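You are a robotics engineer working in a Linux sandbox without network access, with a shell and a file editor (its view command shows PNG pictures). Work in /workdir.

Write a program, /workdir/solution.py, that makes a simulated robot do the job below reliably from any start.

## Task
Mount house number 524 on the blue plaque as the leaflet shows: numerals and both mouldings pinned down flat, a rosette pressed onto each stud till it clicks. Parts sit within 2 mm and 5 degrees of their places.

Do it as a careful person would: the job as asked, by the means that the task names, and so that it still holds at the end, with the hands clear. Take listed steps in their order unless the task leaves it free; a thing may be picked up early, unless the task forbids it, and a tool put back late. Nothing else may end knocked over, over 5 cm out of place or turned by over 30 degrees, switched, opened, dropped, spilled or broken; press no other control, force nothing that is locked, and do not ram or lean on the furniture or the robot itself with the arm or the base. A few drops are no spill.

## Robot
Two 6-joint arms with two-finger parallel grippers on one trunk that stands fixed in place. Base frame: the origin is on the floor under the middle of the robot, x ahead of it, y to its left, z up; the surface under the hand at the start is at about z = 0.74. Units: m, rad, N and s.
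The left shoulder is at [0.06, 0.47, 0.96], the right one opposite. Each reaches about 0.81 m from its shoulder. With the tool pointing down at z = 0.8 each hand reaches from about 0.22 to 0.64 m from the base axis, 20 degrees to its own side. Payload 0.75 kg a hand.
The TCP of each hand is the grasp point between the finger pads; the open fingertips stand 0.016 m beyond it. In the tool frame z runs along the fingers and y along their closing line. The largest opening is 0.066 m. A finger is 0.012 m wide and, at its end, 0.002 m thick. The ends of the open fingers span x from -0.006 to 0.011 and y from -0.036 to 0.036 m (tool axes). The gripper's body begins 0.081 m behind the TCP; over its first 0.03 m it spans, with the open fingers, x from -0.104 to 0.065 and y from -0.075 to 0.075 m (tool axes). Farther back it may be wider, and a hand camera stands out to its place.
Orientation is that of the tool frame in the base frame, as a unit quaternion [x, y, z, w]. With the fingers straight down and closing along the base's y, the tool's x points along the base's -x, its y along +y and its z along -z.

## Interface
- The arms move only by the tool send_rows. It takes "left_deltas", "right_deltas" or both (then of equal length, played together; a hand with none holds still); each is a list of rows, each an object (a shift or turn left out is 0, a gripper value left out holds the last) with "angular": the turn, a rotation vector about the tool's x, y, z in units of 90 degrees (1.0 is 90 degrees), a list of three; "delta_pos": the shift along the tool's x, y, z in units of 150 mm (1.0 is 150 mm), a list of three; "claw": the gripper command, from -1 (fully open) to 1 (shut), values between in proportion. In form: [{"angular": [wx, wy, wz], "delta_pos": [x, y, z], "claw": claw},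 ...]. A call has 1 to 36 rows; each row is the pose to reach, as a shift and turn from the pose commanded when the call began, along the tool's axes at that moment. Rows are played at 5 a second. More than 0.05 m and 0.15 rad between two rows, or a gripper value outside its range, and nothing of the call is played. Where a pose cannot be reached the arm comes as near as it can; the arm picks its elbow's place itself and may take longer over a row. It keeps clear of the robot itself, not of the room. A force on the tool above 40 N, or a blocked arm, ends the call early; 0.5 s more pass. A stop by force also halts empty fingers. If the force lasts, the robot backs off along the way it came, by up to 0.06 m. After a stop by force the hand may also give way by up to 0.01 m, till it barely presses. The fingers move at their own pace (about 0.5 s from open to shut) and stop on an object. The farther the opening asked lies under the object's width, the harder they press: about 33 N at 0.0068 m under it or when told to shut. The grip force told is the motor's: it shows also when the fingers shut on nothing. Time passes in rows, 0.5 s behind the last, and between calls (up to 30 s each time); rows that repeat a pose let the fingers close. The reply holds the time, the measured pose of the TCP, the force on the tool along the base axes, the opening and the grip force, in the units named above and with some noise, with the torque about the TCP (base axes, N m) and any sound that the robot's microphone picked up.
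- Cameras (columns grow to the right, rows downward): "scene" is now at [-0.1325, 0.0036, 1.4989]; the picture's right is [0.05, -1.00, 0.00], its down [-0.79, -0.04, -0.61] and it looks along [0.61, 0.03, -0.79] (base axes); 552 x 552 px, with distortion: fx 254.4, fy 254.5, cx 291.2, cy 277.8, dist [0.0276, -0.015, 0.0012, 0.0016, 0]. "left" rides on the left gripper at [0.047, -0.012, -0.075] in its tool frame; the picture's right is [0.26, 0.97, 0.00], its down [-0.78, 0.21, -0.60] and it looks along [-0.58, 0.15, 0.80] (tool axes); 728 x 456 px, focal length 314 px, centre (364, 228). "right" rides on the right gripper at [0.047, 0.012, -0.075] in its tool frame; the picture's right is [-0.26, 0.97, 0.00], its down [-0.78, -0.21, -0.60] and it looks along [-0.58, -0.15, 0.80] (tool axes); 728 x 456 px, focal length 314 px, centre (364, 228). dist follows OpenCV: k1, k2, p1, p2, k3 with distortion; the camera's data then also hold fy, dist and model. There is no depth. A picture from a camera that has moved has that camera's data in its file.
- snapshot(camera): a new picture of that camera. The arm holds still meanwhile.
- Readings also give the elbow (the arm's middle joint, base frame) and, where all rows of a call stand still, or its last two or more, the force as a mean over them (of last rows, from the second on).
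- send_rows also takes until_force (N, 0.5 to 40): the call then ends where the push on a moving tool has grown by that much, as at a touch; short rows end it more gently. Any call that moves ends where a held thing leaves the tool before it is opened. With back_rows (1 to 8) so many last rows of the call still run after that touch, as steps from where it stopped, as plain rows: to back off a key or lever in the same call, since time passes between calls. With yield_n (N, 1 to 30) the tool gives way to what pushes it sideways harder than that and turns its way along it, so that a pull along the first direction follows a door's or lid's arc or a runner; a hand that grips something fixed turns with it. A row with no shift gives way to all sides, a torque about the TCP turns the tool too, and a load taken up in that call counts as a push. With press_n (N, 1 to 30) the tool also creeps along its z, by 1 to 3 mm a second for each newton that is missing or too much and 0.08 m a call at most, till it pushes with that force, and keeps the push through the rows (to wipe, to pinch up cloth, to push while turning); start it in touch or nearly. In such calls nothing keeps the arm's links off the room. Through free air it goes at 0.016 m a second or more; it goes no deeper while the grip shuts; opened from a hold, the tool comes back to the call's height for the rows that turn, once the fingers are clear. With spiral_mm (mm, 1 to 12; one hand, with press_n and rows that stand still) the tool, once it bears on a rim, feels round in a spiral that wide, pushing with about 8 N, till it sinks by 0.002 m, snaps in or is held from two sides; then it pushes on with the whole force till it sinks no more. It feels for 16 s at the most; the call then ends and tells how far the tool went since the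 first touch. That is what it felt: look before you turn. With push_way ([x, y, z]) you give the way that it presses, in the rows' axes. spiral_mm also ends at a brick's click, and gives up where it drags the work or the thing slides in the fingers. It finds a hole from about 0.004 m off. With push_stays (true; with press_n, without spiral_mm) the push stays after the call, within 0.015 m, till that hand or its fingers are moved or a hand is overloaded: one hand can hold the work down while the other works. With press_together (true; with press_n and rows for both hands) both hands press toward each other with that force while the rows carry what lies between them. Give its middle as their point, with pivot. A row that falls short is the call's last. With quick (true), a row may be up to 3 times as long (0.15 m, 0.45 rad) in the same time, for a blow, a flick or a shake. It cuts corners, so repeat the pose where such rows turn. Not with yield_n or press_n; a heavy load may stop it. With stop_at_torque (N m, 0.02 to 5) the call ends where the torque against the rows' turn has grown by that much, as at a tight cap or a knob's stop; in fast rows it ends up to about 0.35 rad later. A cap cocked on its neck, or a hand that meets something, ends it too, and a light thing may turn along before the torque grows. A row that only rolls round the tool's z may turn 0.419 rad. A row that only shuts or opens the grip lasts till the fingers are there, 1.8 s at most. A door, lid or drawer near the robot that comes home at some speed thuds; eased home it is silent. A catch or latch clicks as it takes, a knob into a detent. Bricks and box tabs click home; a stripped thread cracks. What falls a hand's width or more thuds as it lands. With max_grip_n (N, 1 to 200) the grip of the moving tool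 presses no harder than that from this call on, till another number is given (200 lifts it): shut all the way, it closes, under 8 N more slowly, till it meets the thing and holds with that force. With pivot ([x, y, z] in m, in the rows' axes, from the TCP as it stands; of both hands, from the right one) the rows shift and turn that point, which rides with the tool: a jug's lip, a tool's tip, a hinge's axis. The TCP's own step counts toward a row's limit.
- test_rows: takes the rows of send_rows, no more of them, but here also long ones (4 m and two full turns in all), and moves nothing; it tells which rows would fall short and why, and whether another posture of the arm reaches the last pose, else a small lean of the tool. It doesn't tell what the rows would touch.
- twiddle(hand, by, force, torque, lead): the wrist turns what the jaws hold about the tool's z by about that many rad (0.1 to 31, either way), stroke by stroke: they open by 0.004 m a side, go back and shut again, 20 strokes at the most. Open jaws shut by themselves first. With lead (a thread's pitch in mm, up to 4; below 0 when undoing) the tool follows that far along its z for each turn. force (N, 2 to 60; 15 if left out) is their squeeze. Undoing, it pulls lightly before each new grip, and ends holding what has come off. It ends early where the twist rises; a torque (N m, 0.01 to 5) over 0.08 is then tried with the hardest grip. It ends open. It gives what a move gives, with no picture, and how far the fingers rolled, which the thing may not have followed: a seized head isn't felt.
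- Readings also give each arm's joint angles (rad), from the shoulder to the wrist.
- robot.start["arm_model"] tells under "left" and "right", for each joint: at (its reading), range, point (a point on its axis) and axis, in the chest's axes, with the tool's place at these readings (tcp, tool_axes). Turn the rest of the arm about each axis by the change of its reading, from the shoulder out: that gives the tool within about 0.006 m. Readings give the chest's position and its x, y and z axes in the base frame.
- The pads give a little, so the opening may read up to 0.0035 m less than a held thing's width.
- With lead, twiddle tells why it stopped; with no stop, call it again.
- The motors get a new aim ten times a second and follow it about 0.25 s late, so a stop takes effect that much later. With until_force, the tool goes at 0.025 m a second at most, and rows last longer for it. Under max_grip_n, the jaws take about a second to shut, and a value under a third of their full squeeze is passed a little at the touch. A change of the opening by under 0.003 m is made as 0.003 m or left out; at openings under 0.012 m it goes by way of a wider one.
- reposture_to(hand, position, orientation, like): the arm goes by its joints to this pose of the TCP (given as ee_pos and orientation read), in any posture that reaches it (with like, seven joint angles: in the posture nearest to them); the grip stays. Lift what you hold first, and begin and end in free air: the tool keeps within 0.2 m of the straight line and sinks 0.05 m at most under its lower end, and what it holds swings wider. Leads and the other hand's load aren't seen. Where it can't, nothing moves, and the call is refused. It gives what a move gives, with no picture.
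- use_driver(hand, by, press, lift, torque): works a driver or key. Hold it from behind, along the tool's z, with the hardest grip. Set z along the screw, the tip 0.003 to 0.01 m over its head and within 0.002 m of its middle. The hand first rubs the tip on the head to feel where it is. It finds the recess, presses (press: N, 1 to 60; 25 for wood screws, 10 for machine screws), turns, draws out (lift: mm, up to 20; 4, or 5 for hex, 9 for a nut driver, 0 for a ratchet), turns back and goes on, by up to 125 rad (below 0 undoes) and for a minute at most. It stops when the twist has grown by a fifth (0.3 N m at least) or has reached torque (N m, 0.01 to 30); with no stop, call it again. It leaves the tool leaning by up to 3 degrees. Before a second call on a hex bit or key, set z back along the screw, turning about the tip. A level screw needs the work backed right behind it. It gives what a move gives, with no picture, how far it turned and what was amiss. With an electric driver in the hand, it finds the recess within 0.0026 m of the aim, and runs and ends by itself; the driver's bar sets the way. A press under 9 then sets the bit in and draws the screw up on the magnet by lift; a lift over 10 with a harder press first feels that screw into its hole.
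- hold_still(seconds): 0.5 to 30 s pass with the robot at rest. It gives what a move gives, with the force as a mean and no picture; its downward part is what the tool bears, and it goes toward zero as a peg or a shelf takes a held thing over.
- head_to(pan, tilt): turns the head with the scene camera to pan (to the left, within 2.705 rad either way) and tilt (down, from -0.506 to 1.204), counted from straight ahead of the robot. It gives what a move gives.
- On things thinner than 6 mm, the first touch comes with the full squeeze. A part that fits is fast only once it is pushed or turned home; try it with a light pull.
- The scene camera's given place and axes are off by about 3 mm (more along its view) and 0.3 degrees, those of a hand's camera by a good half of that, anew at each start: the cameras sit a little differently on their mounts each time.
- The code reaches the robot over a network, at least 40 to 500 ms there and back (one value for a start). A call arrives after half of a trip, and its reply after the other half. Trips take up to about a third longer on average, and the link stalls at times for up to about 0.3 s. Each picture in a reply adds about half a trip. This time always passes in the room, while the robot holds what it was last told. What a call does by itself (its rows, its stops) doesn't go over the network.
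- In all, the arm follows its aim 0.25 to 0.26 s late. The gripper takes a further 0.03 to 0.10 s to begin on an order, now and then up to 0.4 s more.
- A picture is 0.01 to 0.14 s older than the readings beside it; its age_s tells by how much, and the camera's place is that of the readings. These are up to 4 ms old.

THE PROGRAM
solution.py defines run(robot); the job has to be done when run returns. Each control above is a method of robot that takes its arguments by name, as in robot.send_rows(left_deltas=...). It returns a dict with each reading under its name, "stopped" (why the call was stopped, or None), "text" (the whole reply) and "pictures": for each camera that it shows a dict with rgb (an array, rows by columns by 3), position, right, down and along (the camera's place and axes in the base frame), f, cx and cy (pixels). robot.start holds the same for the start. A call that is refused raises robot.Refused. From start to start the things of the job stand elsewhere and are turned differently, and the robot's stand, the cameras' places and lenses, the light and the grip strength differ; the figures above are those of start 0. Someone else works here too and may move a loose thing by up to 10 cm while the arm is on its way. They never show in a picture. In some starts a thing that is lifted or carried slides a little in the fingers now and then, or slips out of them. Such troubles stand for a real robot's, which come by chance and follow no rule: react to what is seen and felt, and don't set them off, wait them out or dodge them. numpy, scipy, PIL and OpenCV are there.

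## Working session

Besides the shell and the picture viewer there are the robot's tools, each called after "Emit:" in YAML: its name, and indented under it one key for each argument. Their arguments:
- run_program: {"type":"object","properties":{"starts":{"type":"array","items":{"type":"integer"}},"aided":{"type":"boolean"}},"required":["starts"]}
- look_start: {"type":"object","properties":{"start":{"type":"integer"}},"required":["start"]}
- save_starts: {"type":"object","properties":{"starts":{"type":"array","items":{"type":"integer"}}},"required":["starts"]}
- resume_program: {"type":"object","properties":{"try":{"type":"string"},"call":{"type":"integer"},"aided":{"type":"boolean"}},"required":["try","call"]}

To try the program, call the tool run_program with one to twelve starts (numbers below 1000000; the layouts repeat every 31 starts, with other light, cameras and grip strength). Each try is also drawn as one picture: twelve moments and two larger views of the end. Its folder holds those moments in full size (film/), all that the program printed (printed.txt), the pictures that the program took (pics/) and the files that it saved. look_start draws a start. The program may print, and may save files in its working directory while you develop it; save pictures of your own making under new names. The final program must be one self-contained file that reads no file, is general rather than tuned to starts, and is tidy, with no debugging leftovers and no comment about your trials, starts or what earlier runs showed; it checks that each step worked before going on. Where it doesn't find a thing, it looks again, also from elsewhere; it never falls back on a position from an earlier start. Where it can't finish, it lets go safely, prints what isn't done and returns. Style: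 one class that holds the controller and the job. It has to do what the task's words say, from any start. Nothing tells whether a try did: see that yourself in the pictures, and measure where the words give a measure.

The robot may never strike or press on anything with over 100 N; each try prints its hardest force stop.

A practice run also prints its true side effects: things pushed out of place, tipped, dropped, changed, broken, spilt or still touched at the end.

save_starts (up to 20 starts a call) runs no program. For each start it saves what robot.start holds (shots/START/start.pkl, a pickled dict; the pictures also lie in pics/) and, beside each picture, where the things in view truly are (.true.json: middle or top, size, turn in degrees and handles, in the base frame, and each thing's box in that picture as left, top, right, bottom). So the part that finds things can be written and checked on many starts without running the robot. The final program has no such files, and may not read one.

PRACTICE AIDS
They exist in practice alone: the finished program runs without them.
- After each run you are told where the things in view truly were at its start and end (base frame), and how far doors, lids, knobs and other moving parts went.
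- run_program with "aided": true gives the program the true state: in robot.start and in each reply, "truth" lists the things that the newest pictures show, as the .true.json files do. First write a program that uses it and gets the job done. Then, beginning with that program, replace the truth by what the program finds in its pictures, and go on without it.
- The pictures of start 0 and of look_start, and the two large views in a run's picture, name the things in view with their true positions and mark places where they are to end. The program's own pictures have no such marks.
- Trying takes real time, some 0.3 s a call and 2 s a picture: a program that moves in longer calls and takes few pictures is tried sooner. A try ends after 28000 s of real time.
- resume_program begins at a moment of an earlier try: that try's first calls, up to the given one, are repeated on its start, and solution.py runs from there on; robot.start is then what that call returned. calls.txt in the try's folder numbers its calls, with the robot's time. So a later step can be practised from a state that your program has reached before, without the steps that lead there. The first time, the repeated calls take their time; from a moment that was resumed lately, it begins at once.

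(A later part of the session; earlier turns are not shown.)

```bash
cd /workdir; cat src/a_head.py src/b_arm.py
```

```text
"""Mounts house number 524 on the blue plaque: three numerals, two mouldings, four rosettes.

The arms read their own pose only roughly, so every reach ends on what the hand's camera sees. The plaque, whose
shape is known, also serves to learn each arm's errors. Where a place on it is out of easy reach, the plaque is first
drawn nearer by one of its studs.
"""
from types import SimpleNamespace

import cv2
import numpy as np
from scipy import fft, ndimage
from scipy.spatial.transform import Rotation

MM = 1e-3
DEG = np.pi / 180


def pose(position=(0, 0, 0), turn=(0, 0, 0)):
    """Rigid pose from a position and a rotation vector or matrix."""
    out = np.eye(4)
    turn = np.array(turn, float)
    out[:3, :3] = turn if turn.ndim == 2 else cv2.Rodrigues(turn)[0]
    out[:3, 3] = position
    return out


def flat(x, y, z, yaw):
    """Level pose, or an array of them."""
    x, y, z, yaw = np.broadcast_arrays(x, y, z, yaw)
    out = np.tile(np.eye(4), x.shape + (1, 1))
    out[..., 0, 0] = out[..., 1, 1] = np.cos(yaw)
    out[..., 1, 0], out[..., 0, 1] = np.sin(yaw), -np.sin(yaw)
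    out[..., :3, 3] = np.stack([x, y, z], -1)
    return out


def inverse(frame):
    return np.linalg.inv(frame)


def twist(frame):
    """Position and rotation vector of a pose, as six numbers."""
    return np.r_[frame[:3, 3], Rotation.from_matrix(frame[:3, :3]).as_rotvec()]


def adjoint(frame):
    """Turns a small motion given in a frame into the same motion given in its parent."""
    out = np.zeros((6, 6))
    out[:3, :3] = out[3:, 3:] = frame[:3, :3]
    out[:3, 3:] = np.cross(frame[:3, 3], frame[:3, :3].T).T
    return out


def doubt(millimetres, degrees, frame=np.eye(4)):
    """Covariance of a pose whose shifts and turns are unsure by so much along the axes of a frame."""
    sizes = np.r_[np.ones(3) * millimetres * MM, np.ones(3) * degrees * DEG]
    return adjoint(frame) @ np.diag(sizes ** 2) @ adjoint(frame).T


def nudged(frame, step):
    return frame @ pose(step[:3], step[3:])


def raised(frame, height):
    return pose((0, 0, height)) @ frame


def heading(frame):
    return np.arctan2(frame[..., 1, 0], frame[..., 0, 0])


def carry(frame, points):
    """Points given in a frame, or in each of an array of frames, as its parent sees them."""
    if np.ndim(points) == 1:
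        return frame[..., :3, :3] @ points + frame[..., :3, 3]
    return points @ np.swapaxes(frame[..., :3, :3], -1, -2) + frame[..., None, :3, 3]


def unit(vectors):
    return vectors / np.maximum(np.linalg.norm(vectors, axis=-1, keepdims=True), 1e-12)


def at_height(points, z):
    return np.c_[points, np.full(len(points), z)]


def wrap(angle):
    return (angle + np.pi) % (2 * np.pi) - np.pi


def circle(radius):
    angles = np.arange(0, 360, 15) * DEG
    return radius * np.c_[np.cos(angles), np.sin(angles)]


def rectangle(half_length, half_width):
    return np.array([(-1, -1), (1, -1), (1, 1), (-1, 1)]) * (half_length, half_width)


def lathed(*profile):
    """Points on a round body with the given radii and heights in millimetres."""
    return np.vstack([at_height(circle(radius), z) for radius, z in profile]) * MM


def whiteness(rgb):
    return np.log(rgb.min(-1) + 12)


def darkness(rgb):
    return -np.log(rgb.max(-1) + 12)


def goldness(rgb):
    return np.log((rgb[..., 0] + 12) / (rgb[..., 2] + 12))


def blueness(rgb):
    return -goldness(rgb)


def lustre(rgb):
    """Goldness that is the same for all shades of the metal and does not fade in a highlight."""
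    return np.minimum(goldness(rgb) + 0.6 * np.clip((rgb[..., 0] - 238) / 15, 0, 1), 0.95)


def deep_gold(rgb):
    """Goldness that is blind to wood against the table."""
    return np.clip(goldness(rgb), 0.6, 1.1)


def shape(cue, outline=None, thick=0.0, solid=None, lines=None, spacing=1.5 * MM, blur=1.0, border=5 * MM, colour=None):
    """A thing as the cameras see it: an outline with a thickness, a convex solid or some straight edges.

    The cue falls across its edges; it is searched for by its colour.
    """
    return SimpleNamespace(cue=cue, colour=colour or cue, outline=outline, thick=thick, solid=solid, lines=lines,
                           spacing=spacing, blur=blur, border=border)


# The robot. Points of the hand are in the tool's frame.
JOINTS = [0, 1, 3, 4, 5, 6]
STIFFNESS = np.array([45, 160, 170, 115, 115, 115])
PLAY = np.array([1.0, 15.3, 7.0, 1.5, 3.8, 2.2]) * 1e-3
SLIGHT = np.array([0.4, 0.6, 0.8, 2.0, 1.5, 2.0]) * 1e-3
FULL_OPEN = 0.066
TIP = np.array([2.3, 0, 16.5]) * MM
WRIST = np.array([0, 0, -0.2])
PALM = at_height(rectangle(0.085, 0.075) - (0.02, 0), -0.081)
BLADE = np.array([(7.5, 0.5, 17.5), (8, 2.5, 17.5), (-2.2, 0.5, 17.6), (-2.2, 2, 17.6), (-30, 8, -60), (-30, 27, -60),
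                  (13.8, 17.2, -14), (16, 27, -40), (19, 6, -38), (18, 8, -60)]) * MM
BLADE_EDGES = np.array([[(12.72, 14.36, -8), (8.25, 2.83, 16)], [(6, 0.49, 17.47), (-1.49, 0.49, 17.61)],
                        [(-4.07, 0.98, 12), (-17.32, 4.6, -25)]]) * MM
KNUCKLE = np.array([(x, y, z) for x, z in ((14, -37), (21, -39), (25.5, -44), (25, -51), (19, -58), (15, -66), (0, -66))
                    for y in (6, 27)]) * MM
FINGERS_DOWN = pose(turn=np.diag([-1.0, 1, -1]))


def pointing(point, yaw, lean=0.0):
    """Tool pose with the fingertips at a point, closing across the yaw and leaning along it."""
    return flat(*point, yaw) @ pose(turn=(0, -lean, 0)) @ FINGERS_DOWN @ pose(-TIP)


# The table, and the plaque in its own frame: x to the right along its face, y up towards the hanger.
TABLE = 0.74
TABLE_FREE = (0.2, 0.73)
TRAY_FLOOR = TABLE + 4 * MM
CRUISE = TABLE + 0.07
FACE = TABLE + 18.9 * MM
BOARD = np.array([(s * (189.6 - 25.9 * (i % 2)), s * 21.8 * (i - 3)) for s in (1, -1) for i in range(7)]) * MM
HANGER = np.array([0, 77, -17]) * MM
RIM = at_height(np.vstack([BOARD, [(0, 0.09)], [(x, y) for x in np.linspace(-0.16, 0.16, 11) for y in (-0.066, 0.066)]]), 0)
RINGS = at_height(np.array([(-100, 51), (100, 51), (-100, -51), (100, -51), (-66, 29.85), (-66, -26),
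                            (4, 29.7), (4, -26), (70.6, 29.85), (76.1, -26)]), 0.4) * MM
STUDS = at_height(rectangle(140, 46), 0) * MM
STUD_WIDTH = 8.4 * MM
DRAG_RADIUS = 0.175
PLAQUE = shape(blueness, BOARD, 18.4 * MM, spacing=4 * MM, blur=2.0, border=20 * MM)
STUD = shape(goldness, solid=lathed((3.15, 5.5), (4.4, 3.3)), blur=2.0)
TRAYS = {"left": shape(goldness, rectangle(0.115, 0.12), border=25 * MM),
         "right": shape(goldness, rectangle(0.115, 0.14), border=25 * MM)}


# The parts. Each has its origin in the middle of its top. Their sides mirror what is round them, so a part may
# show with or without them: that is its other shape.
def grips(point, yaws, leans):
    """Tool poses, in a part's frame, that take it at a point; leaning fingertips take it with their lower corner."""
    slants = [pointing(np.array([2 * np.sin(lean), 0, 4.8 * abs(np.sin(lean))]) * MM, 0, lean) for lean in np.multiply(leans, DEG)]
    return np.array([flat(*np.multiply(point, MM), yaw * DEG) @ slant for yaw in yaws for slant in slants])


LEANS = (-24, -16, -8, 0, 8, 16, 24, 32, 40)


def numeral(waist, pins, corners):
    outline = np.reshape(corners, (-1, 2)) * MM
    return SimpleNamespace(
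        hand="left", shape=shape(whiteness, outline), other_shape=shape(whiteness, outline, 10 * MM),
        body=np.vstack([at_height(outline, z) for z in (0, -0.01)]),
        pins=at_height(np.array(pins), -20) * MM, turns=np.zeros(1), grips=grips((0, waist, -8.2), (-90, 90), LEANS),
        width=46 * MM, openings=(FULL_OPEN, FULL_OPEN), rest=TABLE + 24.5 * MM, tilts=(0, -18 * DEG, 18 * DEG),
        loose=((3, 1.5, 3), (1.5, 5, 2.5)), rocking=(3, 2, 1), entry=10 * MM, snaps=False)


FIVE = numeral(-12, [(4, 29.85), (4, -26)], [
    (-21.2, -3.4), (-8.5, -5.6), (-6.4, -2.7), (-3.7, -1), (0.8, -0.6), (4.2, -2), (6.5, -4.9), (7.7, -9.1),
    (7.4, -13.7), (5.9, -17.3), (3.2, -19.7), (-0.3, -20.6), (-4.1, -20), (-6.9, -18.2), (-8.8, -15.1), (-9.5, -11.2),
    (-23.7, -11.2), (-22.8, -18.7), (-19.8, -25.3), (-14.4, -30.5), (-7.4, -33.3), (1.4, -34.1), (8.2, -33.2),
    (14.7, -30), (19.7, -24.7), (22.7, -18.4), (23.7, -11.2), (23, -3.4), (20.6, 2.9), (16.3, 8.1), (10.7, 11.1),
    (4.7, 12), (-0.5, 11.4), (-4.8, 9.6), (-7.4, 7.6), (-6.7, 17.4), (19.5, 17.5), (19.5, 34), (-18.8, 34.1)])
TWO = numeral(12, [(4, 29.7), (4, -26)], [
    (23.6, -34.2), (23.6, -17.6), (-1.2, -17.6), (4, -13.4), (9.8, -8.7), (15.9, -3.1), (19.6, 1.7), (22.2, 7.1),
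    (23.1, 13.7), (22.3, 20.3), (19.3, 26.5), (14.2, 31), (7.9, 33.5), (1.2, 34.2), (-6.2, 33.6), (-12.8, 31.3),
    (-18, 27.4), (-21.7, 21.6), (-23.3, 15.3), (-23.4, 9.1), (-8.5, 9.2), (-8.4, 13.5), (-7, 17), (-4.6, 19.4),
    (-0.9, 20.3), (2.9, 19.7), (5.3, 17.6), (6.7, 14.3), (5.9, 10.1), (3.3, 6.5), (-2.3, 0.8), (-9.6, -6), (-16.6, -13),
    (-20.4, -18), (-22.6, -22.4), (-23.5, -27.1), (-23.6, -34.2)])
FOUR = numeral(-12.8, [(0.6, 29.85), (6.1, -26)], [
    (-11.7, 23.7), (-15.1, 13.5), (-19, 3.5), (-23.6, -5.9), (-23.5, -20.4), (1.8, -20.4), (1.8, -34.1), (16.3, -34.1),
    (16.3, -20.5), (23.6, -20.4), (23.5, -6.1), (16.3, -6), (16.3, 27.6), (9.8, 27.6), (8.1, 22), (5.2, 14.8),
    (1.8, 7.7), (1.7, -5.9), (-12.9, -6), (-6.3, 4), (-1.4, 13), (2.3, 21.2), (4.7, 27.9), (6.1, 34.1), (-9, 34)])
BAR = np.array([(x, side * y, z) for x in np.linspace(-115, 115, 11) for side in (1, -1)
                for y, z in ((4.3, 0), (5.35, -0.45), (5.8, -1.5), (5.8, -10))]) * MM
MOULDING = SimpleNamespace(
    hand="right", shape=shape(lustre, rectangle(0.115, 0.006), solid=BAR, blur=2.0, border=8 * MM, colour=deep_gold),
    other_shape=shape(lustre, solid=BAR[BAR[:, 2] > -2 * MM], blur=2.0), body=BAR,
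    pins=np.array([(-100, 0, -20), (100, 0, -20)]) * MM, turns=np.array([0, np.pi]), grips=grips((0, 0, -8.2), (0, 180), LEANS),
    width=11.2 * MM, openings=(0.036, 0.02), rest=TABLE + 24.5 * MM, tilts=(0,),
    loose=((0.6, 0.5, 1), (0.3, 2, 0.4)), rocking=(0.3, 2, 1), entry=10 * MM, snaps=False)
CAP = lathed((9.9, -12), (9.9, -3.4), (8, -1.06), (4, -0.4), (0.1, 0))
ROSETTE = SimpleNamespace(
    hand="right", shape=shape(goldness, circle(0.0105), solid=CAP, spacing=1 * MM, blur=1.5, colour=deep_gold),
    other_shape=None, body=CAP,
    pins=np.array([(0, 0, -12)]) * MM, turns=np.arange(0, 360, 30) * DEG, grips=grips((0, 0, -11), range(0, 360, 30), LEANS[3:]),
    width=19 * MM, openings=(0.044, 0.034), rest=TABLE + 16 * MM, tilts=(0,),
    loose=((2, 0.7, 2), (0.5, 3, 0.5)), rocking=(0.5, 0.5, 1), entry=5.5 * MM, snaps=True)

# The leaflet's steps, in its order: name, part, and its place on the plaque in millimetres.
STEPS = [("numeral 5", FIVE, (-70, 0, 10.9)), ("numeral 2", TWO, (0, 0, 10.9)), ("numeral 4", FOUR, (70, 0, 10.9)),
         ("upper moulding", MOULDING, (0, 51, 10.9)), ("lower moulding", MOULDING, (0, -51, 10.9)),
         ("upper left rosette", ROSETTE, (-140, 46, 12)), ("upper right rosette", ROSETTE, (140, 46, 12)),
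         ("lower left rosette", ROSETTE, (-140, -46, 12)), ("lower right rosette", ROSETTE, (140, -46, 12))]
FEELERS = np.array([(0, 0), (0, 0), (0, 0), (1.5, 0), (-1.5, 0), (0, 1.5), (0, -1.5), (3, 0), (-3, 0)]) * MM


class Mounter:
    """The controller and the job. A check that fails raises RuntimeError, and the step is begun anew."""

    def __init__(self, robot):
        self.robot = robot
        self.troubles = (RuntimeError, ValueError, cv2.error, robot.Refused)
        self.now = robot.start
        self.arms = {hand: self.describe_arm(hand) for hand in ("left", "right")}
        # Ten error terms for each arm, then the plaque's x, y and yaw, with their covariance.
        self.state = np.zeros(23)
        self.spread = np.diag(np.r_[[0.05] * 6, [0.03] * 4, [0.05] * 6, [0.03] * 4, 1, 1, 1] ** 2)
        self.steps = [SimpleNamespace(name=name, part=part, seat=pose(np.array(place) * MM), done=False, found=None, last_seen=None, setbacks=0)
                      for name, part, place in STEPS]
        self.trays = {}
        self.snapped = False

    # ------------------------------------------------------------------ kinematics

    def describe_arm(self, hand):
        model, chest, picture = self.now["arm_model"][hand], np.array(self.now["chest position"]), self.now["pictures"][hand]
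        arm = SimpleNamespace(
            hand=hand, at=np.array(model["at"])[JOINTS], limits=np.array(model["range"])[JOINTS],
            points=np.array(model["point"])[JOINTS] + chest, axes=unit(np.array(model["axis"])[JOINTS]),
            home=pose(model["tcp"] + chest, Rotation.from_matrix(np.array(model["tool_axes"]).T).as_matrix()),
            slot=slice(0, 10) if hand == "left" else slice(10, 20), play=PLAY.copy(), bias=np.zeros(6),
            first_picture=picture, load=None, parked=False, in_step=False, calibrated=False)
        arm.shoulder = arm.points[1]
        arm.command = arm.at.copy()
        arm.mount = arm.told_mount = inverse(self.read_tool(arm)) @ self.told_camera(picture)
        return arm

    @staticmethod
    def forward(arm, q):
        """Tool pose and Jacobian for joint angles."""
        frame, axes, points = np.eye(4), np.empty((6, 3)), np.empty((6, 3))
        for i in range(6):
            axes[i], points[i] = frame[:3, :3] @ arm.axes[i], carry(frame, arm.points[i])
            joint = pose(turn=arm.axes[i] * (q[i] - arm.at[i]))
            joint[:3, 3] = arm.points[i] - joint[:3, :3] @ arm.points[i]
            frame = frame @ joint
        frame = frame @ arm.home
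        return frame, np.vstack([np.cross(axes, frame[:3, 3] - points).T, axes.T])

    @staticmethod
    def pose_error(goal, frame):
        return np.r_[goal[:3, 3] - frame[:3, 3], twist(goal @ inverse(frame))[3:]]

    def solve(self, arm, goal, q):
        """Joint angles near q that put the tool at the goal, or None."""
        q = np.array(q, float)
        for _ in range(40):
            frame, jacobian = self.forward(arm, q)
            error = self.pose_error(goal, frame)
            if np.abs(error).max() < 1e-6:
                return q
            step = np.linalg.solve(jacobian.T @ jacobian + 1e-6 * np.eye(6), jacobian.T @ error)
            q += step * min(1, 0.4 / np.abs(step).max())
        return None

    def bend(self, arm, q, state=None):
        """How far the true joint angles lie from the ones that are read: offsets, and sag under gravity."""
        terms = (self.state if state is None else state)[arm.slot]
        frame, jacobian = self.forward(arm, q)
        lever = jacobian[2] - 0.12 * np.cross(jacobian[3:].T, frame[:3, 2])[:, 2]
        return terms[:6] + np.r_[0, terms[6:], 0] * lever

    def true_tool(self, arm, q=None, state=None):
        q = self.joints(arm) if q is None else q
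        return self.forward(arm, q + self.bend(arm, q, state))[0]

    def read_tool(self, arm):
        turn = Rotation.from_quat(self.now[arm.hand + "_orientation"]).as_matrix()
        return pose(self.now[arm.hand + "_ee_pos"], turn)

    def joints(self, arm):
        """The joint readings, sharpened by the finer reading of the tool's place."""
        q = np.array(self.now[arm.hand + "_joint angles"])[JOINTS]
        frame, jacobian = self.forward(arm, q)
        weighted = jacobian.T / np.r_[[1e-4] * 3, [8e-4] * 3] ** 2
        miss = self.pose_error(self.read_tool(arm), frame)
        return q + np.linalg.solve(weighted @ jacobian + np.eye(6) / 6e-4 ** 2, weighted @ miss)

    def gap(self, arm):
        return self.now[arm.hand + "_finger_gap"]

    def push(self, arm):
        return self.now[arm.hand + "_contact_force"][2]

    @staticmethod
    def distance(arm, frames):
        """How far from an arm's shoulder poses lie over the table."""
        return np.linalg.norm(frames[..., :2, 3] - arm.shoulder[:2], axis=-1)

    def posture(self, arm, goal, near=None):
        """Joint readings at which the tool is truly at the goal, or None if that is out of reach."""
        wrist = carry(goal, WRIST) - arm.shoulder
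        if not 0.2 < np.linalg.norm(wrist) < 0.602:
            return None
        side, azimuth = np.sign(arm.axes[0, 2]), np.arctan2(wrist[1], wrist[0])
        seed = np.array([side * azimuth, 0.5, 1.3, 0, 1.34, side * wrap(azimuth - heading(goal @ FINGERS_DOWN))])
        q = self.solve(arm, goal, seed if near is None else near + self.bend(arm, near))
        if q is None:
            return None
        q -= self.bend(arm, q - self.bend(arm, q))
        if near is None:
            q[5] = wrap(q[5])
        inside = np.all(q > arm.limits[:, 0] + 0.03) and np.all(q < arm.limits[:, 1] - 0.03)
        return q if inside and q[2] > 0.15 else None

    @staticmethod
    def strain(arm, tools):
        """How awkward tool poses are for an arm: near 0 is easy, infinite is not to be tried."""
        wrist = carry(tools, WRIST) - arm.shoulder
        reach, ahead = np.linalg.norm(wrist, axis=-1), wrist[..., 0] + arm.shoulder[0]
        roll = np.abs(wrap(np.arctan2(wrist[..., 1], wrist[..., 0]) - heading(tools) + np.pi))
        lean = np.arccos(np.clip(-tools[..., 2, 2], -1, 1))
        palm = carry(tools, PALM)
        excess = ((reach - 0.55) / 0.035, (0.43 - reach) / 0.06, (0.26 - ahead) / 0.04, lean / 0.35, roll / 5,
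                  (palm[..., 0].max(-1) - TABLE_FREE[1]) / 0.02)
        allowed = ((reach < 0.587) & (ahead > 0.2) & (roll < 2.75) & (tools[..., 0, 3] > TABLE_FREE[0] + 0.03)
                   & (palm[..., 2].min(-1) > TABLE + 0.035))
        return np.where(allowed, sum(np.maximum(each, 0) ** 2 for each in excess), np.inf)

    # ------------------------------------------------------------------ motion

    def droop(self, arm, q):
        """The middle of the band in which friction holds each joint, as reading less command."""
        return arm.bias - np.array([0, 0.041, 0.029, 0, 0, 0]) * self.forward(arm, q)[1][2]

    def rows_needed(self, arm, start, end):
        step = self.pose_error(self.forward(arm, end)[0], self.forward(arm, start)[0])
        return 1 + int(max(np.linalg.norm(step[:3]) / 0.04, np.linalg.norm(step[3:]) / 0.13))

    def send(self, arm, commands, opening=None):
        """Plays joint commands as rows, with more rows put in where a step is too long for one."""
        arm.parked = False
        legs = zip([arm.command, *commands[:-1]], commands)
        commands = [q for start, end in legs for q in np.linspace(start, end, self.rows_needed(arm, start, end) + 1)[1:]]
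        for first in range(0, len(commands), 26):
            origin, rows = inverse(self.forward(arm, arm.command)[0]), []
            for q in commands[first:first + 26]:
                step = twist(origin @ self.forward(arm, q)[0])
                rows.append({"delta_pos": (step[:3] / 0.15).tolist(), "angular": (step[3:] / (np.pi / 2)).tolist()})
                if opening is not None:
                    rows[-1]["claw"] = float(np.clip(1 - 2 * opening / FULL_OPEN, -1, 1))
            self.now = self.robot.send_rows(**{arm.hand + "_deltas": rows})
            arm.command = np.array(q)
            self.snapped |= any(line.startswith("heard") and "snap" in line for line in self.now["text"].splitlines())
            if self.now["stopped"] or "out of reach" in self.now["text"]:
                arm.command, arm.in_step = self.joints(arm), False
                raise RuntimeError(self.now["stopped"] or "a row was out of reach")

    def get_in_step(self, arm):
        """Gives the arm an absolute command, from which its rows can count again."""
        q = self.joints(arm)
        arm.command, arm.in_step = q - self.droop(arm, q), True
        frame = self.forward(arm, arm.command)[0]
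        self.now = self.robot.reposture_to(
            hand=arm.hand, position=frame[:3, 3].tolist(), orientation=Rotation.from_matrix(frame[:3, :3]).as_quat().tolist(),
            like=list(self.now[arm.hand + "_joint angles"]))

    def follow(self, arm, path, ease=False, learn=False, opening=None, force=0.0):
        """Leads the joints along a path, each command ahead by the joint's play, and learns that play from where they stop.

        With a force, the soft joints are also strained so that the tool bears straight down.
        """
        start = last = self.joints(arm)
        way, commands = np.zeros(6), []
        if ease:
            way = np.sign(path[-1] - start) * (np.abs(path[-1] - start) > SLIGHT)
            commands.append((arm.command + start - self.droop(arm, start) + way * arm.play) / 2)
        for q in path:
            going = np.abs(q - last) > SLIGHT
            way, last = np.where(going, np.sign(q - last), way), np.where(going, q, last)
            commands.append(q - self.droop(arm, q) + way * arm.play)
        strain = force * self.forward(arm, start)[1][2] / STIFFNESS
        if force:
            commands.insert(0, (arm.command + commands[0] + strain) / 2)
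        self.send(arm, np.array(commands + commands[-1:]) - strain, opening)
        if learn:
            miss = np.clip(path[-1] - self.joints(arm), -0.008, 0.008) * np.abs(way)
            arm.bias -= 0.15 * miss
            arm.play = np.maximum(arm.play + 0.06 * way * miss, 0)

    def route(self, arm, q, goal, stride):
        """Joint angles that take the wrist straight to a goal and turn the tool about the upright, so that a load stays level."""
        end = self.posture(arm, goal)
        if end is None:
            raise RuntimeError("out of reach")
        start = self.true_tool(arm, q)
        by_joints = np.sign(arm.axes[0, 2]) * ((end - q)[0] - (end - q)[5])
        swing = by_joints + wrap(heading(goal) - heading(start) - by_joints)
        rest = twist(inverse(start) @ flat(0, 0, 0, -swing) @ goal)[3:]
        wrist = carry(start, WRIST)
        shift = carry(goal, WRIST) - wrist
        length = max(np.linalg.norm(shift), np.linalg.norm(goal[:3, 3] - start[:3, 3]))
        count = int(np.ceil(max(length / stride, np.hypot(swing, np.linalg.norm(rest)) / 0.1, 1)))
        path = []
        for share in np.arange(1, count + 1) / count:
            frame = flat(0, 0, 0, share * swing) @ start @ pose(turn=share * rest)
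            frame[:3, 3] += wrist + share * shift - carry(frame, WRIST)
            frame[2, 3] = start[2, 3] + share * (goal[2, 3] - start[2, 3])
            path.append(self.posture(arm, frame, path[-1] if path else q))
            if path[-1] is None:
                count = int(np.ceil(max(np.abs(end - q).sum() / 0.08, count)))
                return list(np.linspace(q, end, count + 1)[1:])
        return path

    def move(self, arm, *goals, stride=0.025, **manner):
        """Takes the tool through true poses."""
        path = [self.joints(arm)]
        for goal in goals:
            path += self.route(arm, path[-1], goal, stride)
        self.follow(arm, path[1:], **manner)

    def creep(self, arm, goal, learn=True):
        """A short, slow move, which the sticky joints follow best."""
        self.move(arm, goal, stride=2.5 * MM, ease=True, learn=learn)

    def sink_to(self, arm, goal):
        """Where the tool has stuck above a pose, asks the joints for more than is missing."""
        if self.true_tool(arm)[2, 3] > goal[2, 3] + 1.5 * MM:
            q = self.joints(arm)
            self.follow(arm, [q + 1.6 * (self.route(arm, q, goal, 1.0)[-1] - q)], ease=True)

    def relax(self, arm):
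        """Takes the tension out of the arm where it stands."""
        self.follow(arm, [self.joints(arm)])

    def set_fingers(self, arm, opening):
        self.send(arm, [arm.command] * 4, opening)

    def tip_height(self, tool):
        return carry(tool, TIP)[2]

    def rise(self, arm):
        """Lifts the hand straight up to cruising height, slowly at first."""
        here = self.true_tool(arm)
        missing = CRUISE - self.tip_height(here)
        if missing > 0.012:
            start = self.joints(arm)
            try:
                path = self.route(arm, start, raised(here, min(missing, 0.018)), 0.004)
                path += self.route(arm, path[-1], raised(here, missing), 0.015)
            except RuntimeError:
                path = list(np.linspace(start, start - [0, missing / 0.5, 0, 0, 0, 0], 8)[1:])
            self.follow(arm, path, ease=True)
        q = self.joints(arm)
        if not arm.in_step or np.any(np.abs(q - arm.command - self.droop(arm, q)) > arm.play + 0.025):
            self.get_in_step(arm)

    def travel(self, arm, goal):
        """Goes to a pose at cruising height or above, with the other arm out of the way."""
        for other in self.arms.values():
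            if other is not arm:
                self.park(other)
        self.fly(arm, goal)

    def fly(self, arm, goal):
        self.rise(arm)
        above = raised(goal, max(CRUISE - self.tip_height(goal), 0))
        self.move(arm, above, opening=None if arm.load else FULL_OPEN)
        if above[2, 3] > goal[2, 3] + 2 * MM:
            self.move(arm, goal, stride=0.006, ease=True, learn=True)

    def park(self, arm):
        if not arm.parked:
            self.fly(arm, pointing((0.38, 1.15 * arm.shoulder[1], TABLE + (0.11 if arm.load else 0.17)), 0))
            arm.parked = True
```

```bash
cd /workdir; cat src/c_see.py
```

```text
    # ------------------------------------------------------------------ pictures

    @staticmethod
    def told_camera(picture):
        axes = np.array([picture["right"], picture["down"], picture["along"]]).T
        return pose(picture["position"], Rotation.from_matrix(axes).as_matrix())

    def look(self, camera):
        return self.make_view(camera, self.robot.snapshot(camera=camera)["pictures"][camera])

    def make_view(self, camera, picture):
        """An undistorted picture with its camera's pose and a mask of what the fingers leave free."""
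        rgb, f, centre = picture["rgb"], picture["f"], np.array([picture["cx"], picture["cy"]])
        if picture.get("dist") is not None:
            lens = np.array([[f, 0, centre[0]], [0, picture.get("fy", f), centre[1]], [0, 0, 1]])
            ideal = np.array([[f, 0, centre[0]], [0, f, centre[1]], [0, 0, 1]])
            rgb = cv2.undistort(rgb, lens, np.array(picture["dist"], float), None, ideal)
        arm = self.arms.get(camera)
        view = SimpleNamespace(rgb=rgb.astype(np.float32), f=f, centre=centre, camera=self.told_camera(picture), arm=arm,
                               free=np.pad(np.ones(np.subtract(rgb.shape[:2], 6), np.uint8), 3))
        if arm:
            view.q = self.joints(arm)
            view.camera = self.true_tool(arm, view.q) @ arm.mount
            view = self.without_fingers(view, self.gap(arm))
        return view

    def without(self, view, *bodies):
        """The view with convex bodies masked out, each given as its pose in the camera's frame and its points."""
        free = view.free.copy()
        for seen, points in bodies:
            points = points[carry(seen, points)[:, 2] > 0.01]
            if len(points):
                hull = cv2.convexHull(self.project(view, seen, points).round().astype(np.int32))
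                cv2.fillConvexPoly(free, hull, 0)
                cv2.polylines(free, [hull], True, 0, 7)
        return SimpleNamespace(**{**vars(view), "free": free})

    def without_fingers(self, view, gap):
        return self.without(view, *[(inverse(view.arm.mount), (piece + [0, gap / 2, 0]) * [1, side, 1])
                                    for side in (1, -1) for piece in (BLADE, KNUCKLE)])

    def without_load(self, view):
        load = view.arm.load
        return self.without(view, (inverse(view.arm.mount) @ load.held, load.part.body)) if load else view

    @staticmethod
    def project(view, seen, points):
        local = carry(seen, points)
        return local[..., :2] / np.maximum(local[..., 2:], 1e-3) * view.f + view.centre

    @staticmethod
    def sample(image, pixels):
        pixels = np.clip(pixels, -9, 9999).astype(np.float32)
        return cv2.remap(image, pixels[..., 0], pixels[..., 1], cv2.INTER_LINEAR)

    def top_view(self, view, seen, half, step):
        """The picture resampled on the plane z = 0 of a frame, its mask, and the place of each sample."""
        xs, ys = (np.arange(-n, n + 1) * step for n in np.round(np.array(half) / step))
        places = np.stack(np.broadcast_arrays(xs[None], ys[:, None], 0.0), -1)
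        pixels = self.project(view, seen, places)
        return self.sample(view.rgb, pixels), self.sample(view.free, pixels) > 0, places

    def blank_view(self, arm):
        """What the hand's camera will have free, with the fingers open or round their load."""
        view = self.make_view(arm.hand, arm.first_picture)
        view.free[12:-12, 12:-12] = 1
        view.free = cv2.erode(view.free, np.ones((19, 19), np.uint8))
        return self.without_load(self.without_fingers(view, self.gap(arm) if arm.load else FULL_OPEN))

    def clarity(self, view, cameras, points):
        """How well each of some points on the table would show from each of some camera poses, from 0 to 1."""
        rays = points - cameras[:, None, :3, 3]
        distance = np.linalg.norm(rays, axis=2)
        visible = self.sample(view.free, self.project(view, inverse(cameras), points)) > 0
        return visible * np.clip(-rays[..., 2] / distance * 3 - 1.1, 0, 1) * np.minimum(0.25 / distance, 1) ** 2

    def vantage(self, arm, points, worth, height, yaws=np.arange(0, 360, 45) * DEG):
        """An easy tool pose, with the fingertips so high above the table, that shows most of what is worth seeing."""
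        x, y, yaw = (grid.ravel() for grid in np.meshgrid(np.arange(0.27, 0.66, 0.04), np.arange(-0.66, 0.67, 0.04), yaws))
        tools = np.vstack([flat(x, y, TABLE + height, yaw) @ pointing((0, 0, 0), 0, lean) for lean in (0, 0.3)])
        strain = self.strain(arm, tools)
        tools, strain = tools[strain < 2], strain[strain < 2]
        shown = self.clarity(self.blank_view(arm), tools @ arm.mount, points) @ worth
        turning = np.abs(wrap(heading(tools) - heading(self.true_tool(arm))))
        for best in np.argsort(-shown * (1 - 0.08 * strain - 0.03 * turning)):
            if self.posture(arm, tools[best]) is not None:
                return tools[best]
        raise RuntimeError("no place to look from")

    # ------------------------------------------------------------------ fitting shapes to pictures

    def silhouette(self, view, seen, shape):
        """Points on the edges by which a shape shows against its background, their pixels and outward normals."""
        outward = -1
        if shape.solid is not None:
            solid = shape.solid[carry(seen, shape.solid)[:, 2] > 0.01]
            solid = solid if len(solid) > 2 else shape.solid
            order = cv2.convexHull(self.project(view, seen, solid).astype(np.float32), returnPoints=False)[:, 0]
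            start, end, outward = solid[order], solid[np.roll(order, -1)], 1
        elif shape.lines is not None:
            start, end = shape.lines[:, 0], shape.lines[:, 1]
        else:
            start = at_height(shape.outline, 0)
            end = np.roll(start, -1, 0)
        counts = np.maximum(np.round(np.linalg.norm(end - start, axis=1) / shape.spacing), 1).astype(int)
        edge = np.repeat(np.arange(len(start)), counts)
        share = np.concatenate([(np.arange(n) + 0.5) / n for n in counts])
        points, along = start[edge] + (end - start)[edge] * share[:, None], unit(end - start)[edge]
        if shape.thick:
            eye = inverse(seen)[:3, 3]
            facing = ((eye - points)[:, :2] * along[:, [1, 0]] * [1, -1]).sum(1) > 0
            foot = points - [0, 0, shape.thick]
            polygon, clear = (shape.outline / MM).astype(np.float32), facing.copy()
            for rise in (0.3, 0.65, 1.0):
                ray = (foot + (eye - foot) * rise * shape.thick / (eye[2] + shape.thick)) / MM
                clear &= [cv2.pointPolygonTest(polygon, (x, y), False) < 0 for x, y, _ in ray]
            points, along = np.where(facing[:, None], foot, points)[clear | ~facing], along[clear | ~facing]
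        pixels = self.project(view, seen, points)
        tangent = unit(self.project(view, seen, points + 1e-4 * along) - pixels)
        return points, pixels, outward * tangent[:, [1, 0]] * [1, -1]

    def find_edges(self, view, seen, shape, reach):
        """A shape's visible edge points, the pixels where the picture has those edges, their normals, and how plain they are."""
        points, pixels, normals = self.silhouette(view, seen, shape)
        visible = np.all([self.sample(view.free, (pixels + k * normals)[None])[0] > 0 for k in (-2, 2)], axis=0)
        points, pixels, normals = points[visible], pixels[visible], normals[visible]
        if not visible.any():
            return points, pixels, normals, np.zeros(0)
        steps = np.arange(-reach - 3, reach + 3.1, 0.5)
        line = pixels[:, None] + steps[:, None] * normals[:, None]
        across = (normals[:, [1, 0]] * [1, -1])[:, None]
        profile = sum(self.sample(view.rgb, line + k * across) for k in (-1, 0, 1)) / 3
        slope = np.linalg.norm(ndimage.gaussian_filter1d(profile, 1.6, axis=1, order=1), axis=2)
        level = shape.cue(ndimage.gaussian_filter1d(profile, 1.2, axis=1))
        free = self.sample(view.free, line) > 0
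        drop = (level[:, 2:-10] - level[:, 10:-2]) * free[:, 2:-10] * free[:, 10:-2]
        before, peak, after = slope[:, 5:-7], slope[:, 6:-6], slope[:, 7:-5]
        score = np.clip(drop, 0, 0.8) * (peak >= before) * (peak > after) * np.sqrt(peak)
        best = np.arange(len(pixels)), (score * np.exp(-(steps[6:-6] / reach) ** 2)).argmax(1)
        curve = np.minimum(before[best] + after[best] - 2 * peak[best], -1e-6)
        offset = steps[6:-6][best[1]] + np.clip(0.25 * (before[best] - after[best]) / curve, -0.5, 0.5)
        plain = np.clip((drop[best] - 0.08) / 0.25, 0, 1) * (score[best] > 0)
        return points, pixels + offset[:, None] * normals, normals, plain

    @staticmethod
    def pixel_slopes(view, seen, points):
        """How the pixels of points move with a small shift and turn of their frame."""
        local = carry(seen, points)
        lens = np.zeros((len(points), 2, 3))
        lens[:, 0, 0] = lens[:, 1, 1] = 1
        lens[:, :, 2] = -local[:, :2] / local[:, 2:]
        shift = (lens * (view.f / local[:, 2, None, None])) @ seen[:3, :3]
        return np.concatenate([shift, np.cross(points[:, None], shift)], axis=2)

    def fit(self, pieces, guess, spread, reaches, marks=None, start=None):
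        """Refines a thing's pose in the camera's frame on the edges of its pieces (view, shape, pose on the thing).

        A seventh unknown lets all edges swell a little, as light and blur make them do. The result tells what share
        of the edge points agree, and how many of them face each of the thing's four sides.
        """
        view, seen, swell = pieces[0][0], guess if start is None else start, 0.0
        stiffness = np.pad(np.linalg.inv(spread), (0, 1))
        for reach in reaches:
            edges = []
            for masked, outline, place in pieces:
                points, found, normals, plain = self.find_edges(masked, seen @ place, outline, reach)
                edges.append((carry(place, points), found, normals, plain, np.full(len(points), outline.blur)))
            points, found, normals, plain, blur = (np.concatenate(column) for column in zip(*edges))
            for _ in range(4):
                misses = ((found - self.project(view, seen, points)) * normals).sum(1) - swell
                facing = (self.pixel_slopes(view, seen, points) * normals[:, :, None]).sum(1)
                miss, slopes = np.r_[misses, -swell], np.c_[np.pad(facing, ((0, 1), (0, 0))), np.ones(len(misses) + 1)]
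                weight = np.r_[plain / (1 + (misses / (0.3 * reach)) ** 2) ** 2 / blur ** 2, 1 / 0.25 ** 2]
                if marks is not None:
                    off = marks[1] - self.project(view, seen, marks[0])
                    trust = 1 / (1 + (off ** 2).sum(1) / (0.5 * reach) ** 2) ** 2 / 0.25 ** 2
                    slopes = np.vstack([slopes, np.pad(self.pixel_slopes(view, seen, marks[0]).reshape(-1, 6), ((0, 0), (0, 1)))])
                    miss, weight = np.r_[miss, off.ravel()], np.r_[weight, np.repeat(trust, 2)]
                info = (slopes.T * weight) @ slopes
                pull = (slopes.T * weight) @ miss - stiffness[:, :6] @ twist(inverse(guess) @ seen)
                step = np.linalg.solve(info + stiffness, pull)
                seen, swell = nudged(seen, step[:6]), swell + step[6]
        agree = (np.abs(misses) < 1.0) & (plain > 0.2)
        sides = (unit(facing[agree, :2]) @ np.array([(1, -1, 0, 0), (0, 0, 1, -1)]) > 0.6).sum(0)
        return SimpleNamespace(seen=seen, frame=view.camera @ seen, count=int(agree.sum()), sides=sides,
                               support=agree.sum() / max(len(agree), 1),
                               info=info[:6, :6] - np.outer(info[6, :6], info[6, :6]) / info[6, 6])

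    def search(self, view, middle, half, shape, step, yaws, count=1):
        """The best matches of a shape's outline lying flat around a place: (score, pose), best first."""
        frame = pose(middle)
        rgb, free, places = self.top_view(view, inverse(view.camera) @ frame, half, step)
        level = shape.colour(rgb) * free
        radius = int(np.linalg.norm(shape.outline, axis=1).max() / step + shape.border / step + 2)
        size = [fft.next_fast_len(n + 2 * radius, True) for n in free.shape]
        spectra = [fft.rfft2(layer.astype(np.float32), size) for layer in (free, level, level ** 2)]
        best, best_yaw = np.full(free.shape, -1.0), np.zeros(free.shape)
        for yaw in yaws:
            corners = carry(flat(0, 0, 0, yaw), at_height(shape.outline, 0))[:, :2]
            body = np.zeros((2 * radius + 1,) * 2, np.uint8)
            cv2.fillPoly(body, [np.round((radius - corners / step) * 16).astype(np.int32)], 1, shift=4)
            window = cv2.distanceTransform(1 - body, cv2.DIST_L2, 3) <= shape.border / step
            kernels = [fft.rfft2(layer.astype(np.float32), size) for layer in (window, body)]
            area, total, squares, inner, product = (
                fft.irfft2(spectra[i] * kernels[k], size)[radius:radius + free.shape[0], radius:radius + free.shape[1]]
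                for i, k in ((0, 0), (1, 0), (2, 0), (0, 1), (1, 1)))
            area = np.maximum(area, 1)
            scatter = np.maximum(squares - total ** 2 / area, 0) + 0.05 ** 2 * area
            score = (product - total * inner / area) / np.sqrt(scatter * np.maximum(inner - inner ** 2 / area, 1))
            score *= np.clip(1.6 * area / window.sum(), 0, 1) * (0.85 + 0.15 * inner / body.sum())
            best_yaw[score > best] = yaw
            best = np.maximum(best, score)
        matches = []
        for _ in range(count):
            peak = np.unravel_index(best.argmax(), best.shape)
            match = flat(*places[peak], best_yaw[peak])
            matches.append((best[peak], frame @ match))
            best[np.all(np.abs(carry(inverse(match), places)[..., :2]) < np.abs(shape.outline).max(0) * 0.6 + 8 * MM, axis=2)] = -1
        return matches

    def calibrate_mount(self, arm):
        """Finds how the camera sits on the hand from the edges of the fingers in its picture."""
        view = self.make_view(arm.hand, arm.first_picture)
        view.free[3:-3, 3:-3] = 1
        edges = BLADE_EDGES + [0, self.gap(arm) / 2, 0]
        fingers = shape(darkness, lines=np.r_[edges, edges[:, ::-1] * [1, -1, 1]], spacing=2 * MM)
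        found = self.fit([(view, fingers, np.eye(4))], inverse(arm.told_mount), doubt(1.5, 0.12, arm.told_mount),
                         (18, 12, 8, 5, 3, 2, 2))
        if found.support > 0.6:
            arm.mount = inverse(found.seen)

    # ------------------------------------------------------------------ tracking the plaque

    def plaque(self, state=None):
        x, y, yaw = (self.state if state is None else state)[20:]
        return flat(x, y, FACE, yaw)

    def reset_plaque(self, frame, shift, turn):
        self.state[20:] = frame[0, 3], frame[1, 3], heading(frame)
        self.spread[20:], self.spread[:, 20:] = 0, 0
        self.loosen_plaque(shift, turn)

    def loosen_plaque(self, shift, turn):
        self.spread[20:, 20:] += np.diag(np.array([shift, shift, turn]) ** 2)

    def expected_plaque(self, view, state):
        """The plaque's pose in the camera's frame for a state, and how it changes with the state."""
        def seen(trial):
            return inverse(self.true_tool(view.arm, view.q, trial) @ view.arm.mount) @ self.plaque(trial)

        middle, slopes = seen(state), np.zeros((6, len(state)))
        for i in np.r_[view.arm.slot, 20:23]:
            slopes[:, i] = twist(inverse(middle) @ seen(state + 1e-5 * np.eye(len(state))[i])) / 1e-5
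        return middle, slopes

    def uncovered(self, points):
        """Those of some points on the plaque that no mounted part covers."""
        pins = [carry(step.seat, pin)[:2] for step in self.steps if step.done for pin in step.part.pins]
        return points[[all(np.linalg.norm(point[:2] - pin) > 3 * MM for pin in pins) for point in points]]

    def find_rings(self, view, seen):
        """Pixels of all that looks like a brass ring on the plaque's face."""
        step = 0.4 * MM
        rgb, free, places = self.top_view(view, seen, (0.15, 0.1), step)
        radius = np.hypot(*np.mgrid[-16:17, -16:17]) * step
        ring = cv2.GaussianBlur(((radius < 4.7 * MM) - 1.1 * (radius < 2.5 * MM)).astype(np.float32), (0, 0), 1.3)
        score = np.pad(cv2.matchTemplate(rgb[..., 0], ring, cv2.TM_CCOEFF_NORMED), 16)
        peaks = (score == ndimage.maximum_filter(score, 15)) & (score > 0.7) & ndimage.minimum_filter(free, 21)
        found = []
        for row, col in np.argwhere(peaks):
            lines = score[row, col - 1:col + 2], score[row - 1:row + 2, col]
            shift = [(a - c) / min(2 * (a + c - 2 * b), -1e-9) for a, b, c in lines]
            found.append(places[row, col] + np.r_[shift, 0] * step)
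        return self.project(view, seen, np.array(found).reshape(-1, 3))

    def match_rings(self, view, holes, guess, spread):
        """Pairs the rings in a picture with the plaque's holes: the pose that this gives, and the pairs."""
        pixels, stiffness = self.find_rings(view, guess), np.linalg.inv(spread)
        best = (0.0, guess, (holes[:0], pixels[:0]))
        for first in np.ndindex(len(holes), len(pixels)):
            pairs, seen = [first], guess
            while True:
                rings, found = (list(side) for side in zip(*pairs))
                slopes = self.pixel_slopes(view, seen, holes)
                used = slopes[rings].reshape(-1, 6) / 0.5
                unsure = np.linalg.inv(used.T @ used + stiffness)
                for _ in range(3):
                    miss = (pixels[found] - self.project(view, seen, holes[rings])).ravel() / 0.5
                    seen = nudged(seen, unsure @ (used.T @ miss - stiffness @ twist(inverse(guess) @ seen)))
                moved = twist(inverse(guess) @ seen)
                score = 14 * len(pairs) - moved @ stiffness @ moved - miss @ miss
                if score > best[0]:
                    best = (score, seen, (holes[rings], pixels[found]))
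                off = pixels[None] - self.project(view, seen, holes)[:, None]
                gates = np.linalg.inv(slopes @ unsure @ slopes.transpose(0, 2, 1) + 0.8 ** 2 * np.eye(2))
                cost = np.einsum("rpi,rij,rpj->rp", off, gates, off)
                cost[rings], cost[:, found] = np.inf, np.inf
                if score < -16 or cost.min() > 12:
                    break
                pairs.append(np.unravel_index(cost.argmin(), cost.shape))
        return best[1:]

    def measure_plaque(self, view):
        """Fits the plaque, by its rings, rim, studs and mounted numerals, to a hand's picture; None if that is not sure."""
        guess, slopes = self.expected_plaque(view, self.state)
        wobble = doubt(0.5, 0.15, inverse(view.arm.mount @ guess))
        spread = slopes @ self.spread @ slopes.T + wobble
        mounted = [step for step in self.steps if step.done]
        view = self.without_load(view)
        bare = self.without(view, *[(guess @ step.seat, step.part.body) for step in mounted])
        start, marks = self.match_rings(bare, self.uncovered(RINGS), guess, spread)
        pieces = ([(bare, PLAQUE, np.eye(4))] + [(bare, STUD, pose(stud)) for stud in self.uncovered(STUDS)]
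                  + [(view, step.part.shape, step.seat) for step in mounted if step.part.shape.solid is None])
        rings = len(marks[0])
        found = self.fit(pieces, guess, spread, (4, 3, 2) if rings > 2 else (16, 11, 7, 5, 3, 2, 2), marks, start)
        found.guess, found.spread, found.wobble, found.rings = guess, spread, wobble, rings
        found.evidence = found.count + 20 * rings
        lengthwise = rings > 0 or found.sides[:2].sum() >= 6
        sure = rings >= 5 or (found.evidence >= 50 and found.support >= (0.4 if rings > 2 else 0.6) and lengthwise)
        return found if sure else None

    def learn_from(self, view, found):
        """Brings the arm's errors and the plaque's pose into line with a measurement (an iterated Kalman step)."""
        info = np.linalg.solve(np.eye(6) + found.info @ found.wobble, found.info)
        stiffness = np.linalg.inv(found.spread)
        held_back = np.linalg.pinv(found.info + 1e-3 * stiffness) @ stiffness @ twist(inverse(found.guess) @ found.seen)
        state = self.state
        for _ in range(3):
            middle, slopes = self.expected_plaque(view, state)
            gain = self.spread @ slopes.T @ np.linalg.solve(np.eye(6) + info @ slopes @ self.spread @ slopes.T, info)
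            state = self.state + gain @ (twist(inverse(middle) @ found.seen) + held_back + slopes @ (state - self.state))
        self.state = state
        self.spread = self.spread - gain @ slopes @ self.spread
        self.spread = (self.spread + self.spread.T) / 2
        self.spread[view.arm.slot, view.arm.slot] += np.diag([0.5e-3] * 6 + [0] * 4) ** 2
        self.loosen_plaque(1 * MM, 0.25 * DEG)
        view.camera = self.true_tool(view.arm, view.q) @ view.arm.mount

    def sight_plaque(self, view):
        found = self.measure_plaque(view)
        if found:
            self.learn_from(view, found)
        return found is not None

    def settle_on_plaque(self, view, frame):
        """Measures the plaque from a rough pose, trying it both ways round."""
        before, tries = (self.state.copy(), self.spread.copy()), []
        for turn in (0, np.pi):
            self.reset_plaque(frame @ flat(0, 0, 0, turn), 7 * MM, 3 * DEG)
            found = self.measure_plaque(view)
            tries.append((found.evidence if found else 0, turn, found))
        worse, (evidence, turn, found) = sorted(tries, key=lambda entry: entry[0])
        if evidence < worse[0] + 25:
            self.state, self.spread = before
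            return False
        self.reset_plaque(frame @ flat(0, 0, 0, turn), 7 * MM, 3 * DEG)
        self.learn_from(view, found)
        return True

    def survey(self):
        """Finds the trays and, roughly, the plaque with the head's camera; returns the plaque's pose."""
        for arm in self.arms.values():
            self.park(arm)
        for pan in (None, 0.0, 0.4, -0.4):
            if pan is not None:
                self.now = self.robot.head_to(pan=pan, tilt=0.9)
            view = self.look("scene")
            score, frame = self.search(view, (0.45, 0, FACE), (0.3, 0.55), PLAQUE, 5 * MM, np.arange(0, 180, 4) * DEG)[0]
            if score > 0.5:
                break
        else:
            raise RuntimeError("the plaque is not to be seen")
        for hand, tray in TRAYS.items():
            middle = (0.52, 0.75 * self.arms[hand].shoulder[1], TABLE + 0.012)
            self.trays[hand] = self.search(view, middle, (0.3, 0.3), tray, 5 * MM, np.arange(0, 180, 5) * DEG)[0][1]
        spread = doubt((10, 10, 0.1), (0.01, 0.01, 6))
        return self.fit([(view, PLAQUE, np.eye(4))], inverse(view.camera) @ frame, spread, (4, 3, 2)).frame

    def view_plaque(self, arm, rough, height, yaws=np.arange(0, 360, 45) * DEG):
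        points = carry(rough, np.vstack([RINGS, RINGS, STUDS, at_height(BOARD, 0)]))
        self.travel(arm, self.vantage(arm, points, np.ones(len(points)), height, yaws))
        view = self.look(arm.hand)
        if arm.load:
            self.check_load(view)
        return view

    def find_plaque(self, arm, rough=None):
        """Looks for the plaque where it should be, then round about, then with the head, till it is measured."""
        for attempt, height in enumerate((0.11, 0.15, 0.13, 0.09, 0.17, 0.12)):
            if attempt in (2, 4):
                rough = self.survey()
            view = self.view_plaque(arm, self.plaque() if rough is None else rough, height)
            if rough is None and self.sight_plaque(view):
                return
            middle = (self.plaque() if rough is None else rough)[:3, 3]
            score, frame = self.search(self.without_load(view), middle, (0.3, 0.3), PLAQUE, 4 * MM, np.arange(0, 180, 3) * DEG)[0]
            rough = frame if score > 0.55 else rough
            if rough is not None and self.settle_on_plaque(view, rough):
                return
        raise RuntimeError("the plaque could not be measured")

    def calibrate(self, arm, rough=None):
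        """Learns an arm's errors from several views of the plaque."""
        self.find_plaque(arm, rough)
        first = heading(self.true_tool(arm) @ FINGERS_DOWN)
        for height, turn in ((0.08, 60), (0.15, -50), (0.07, 0)):
            yaws = first + (turn + np.array([-15, 0, 15])) * DEG
            self.sight_plaque(self.view_plaque(arm, self.plaque(), height, yaws))
        arm.calibrated = True
```

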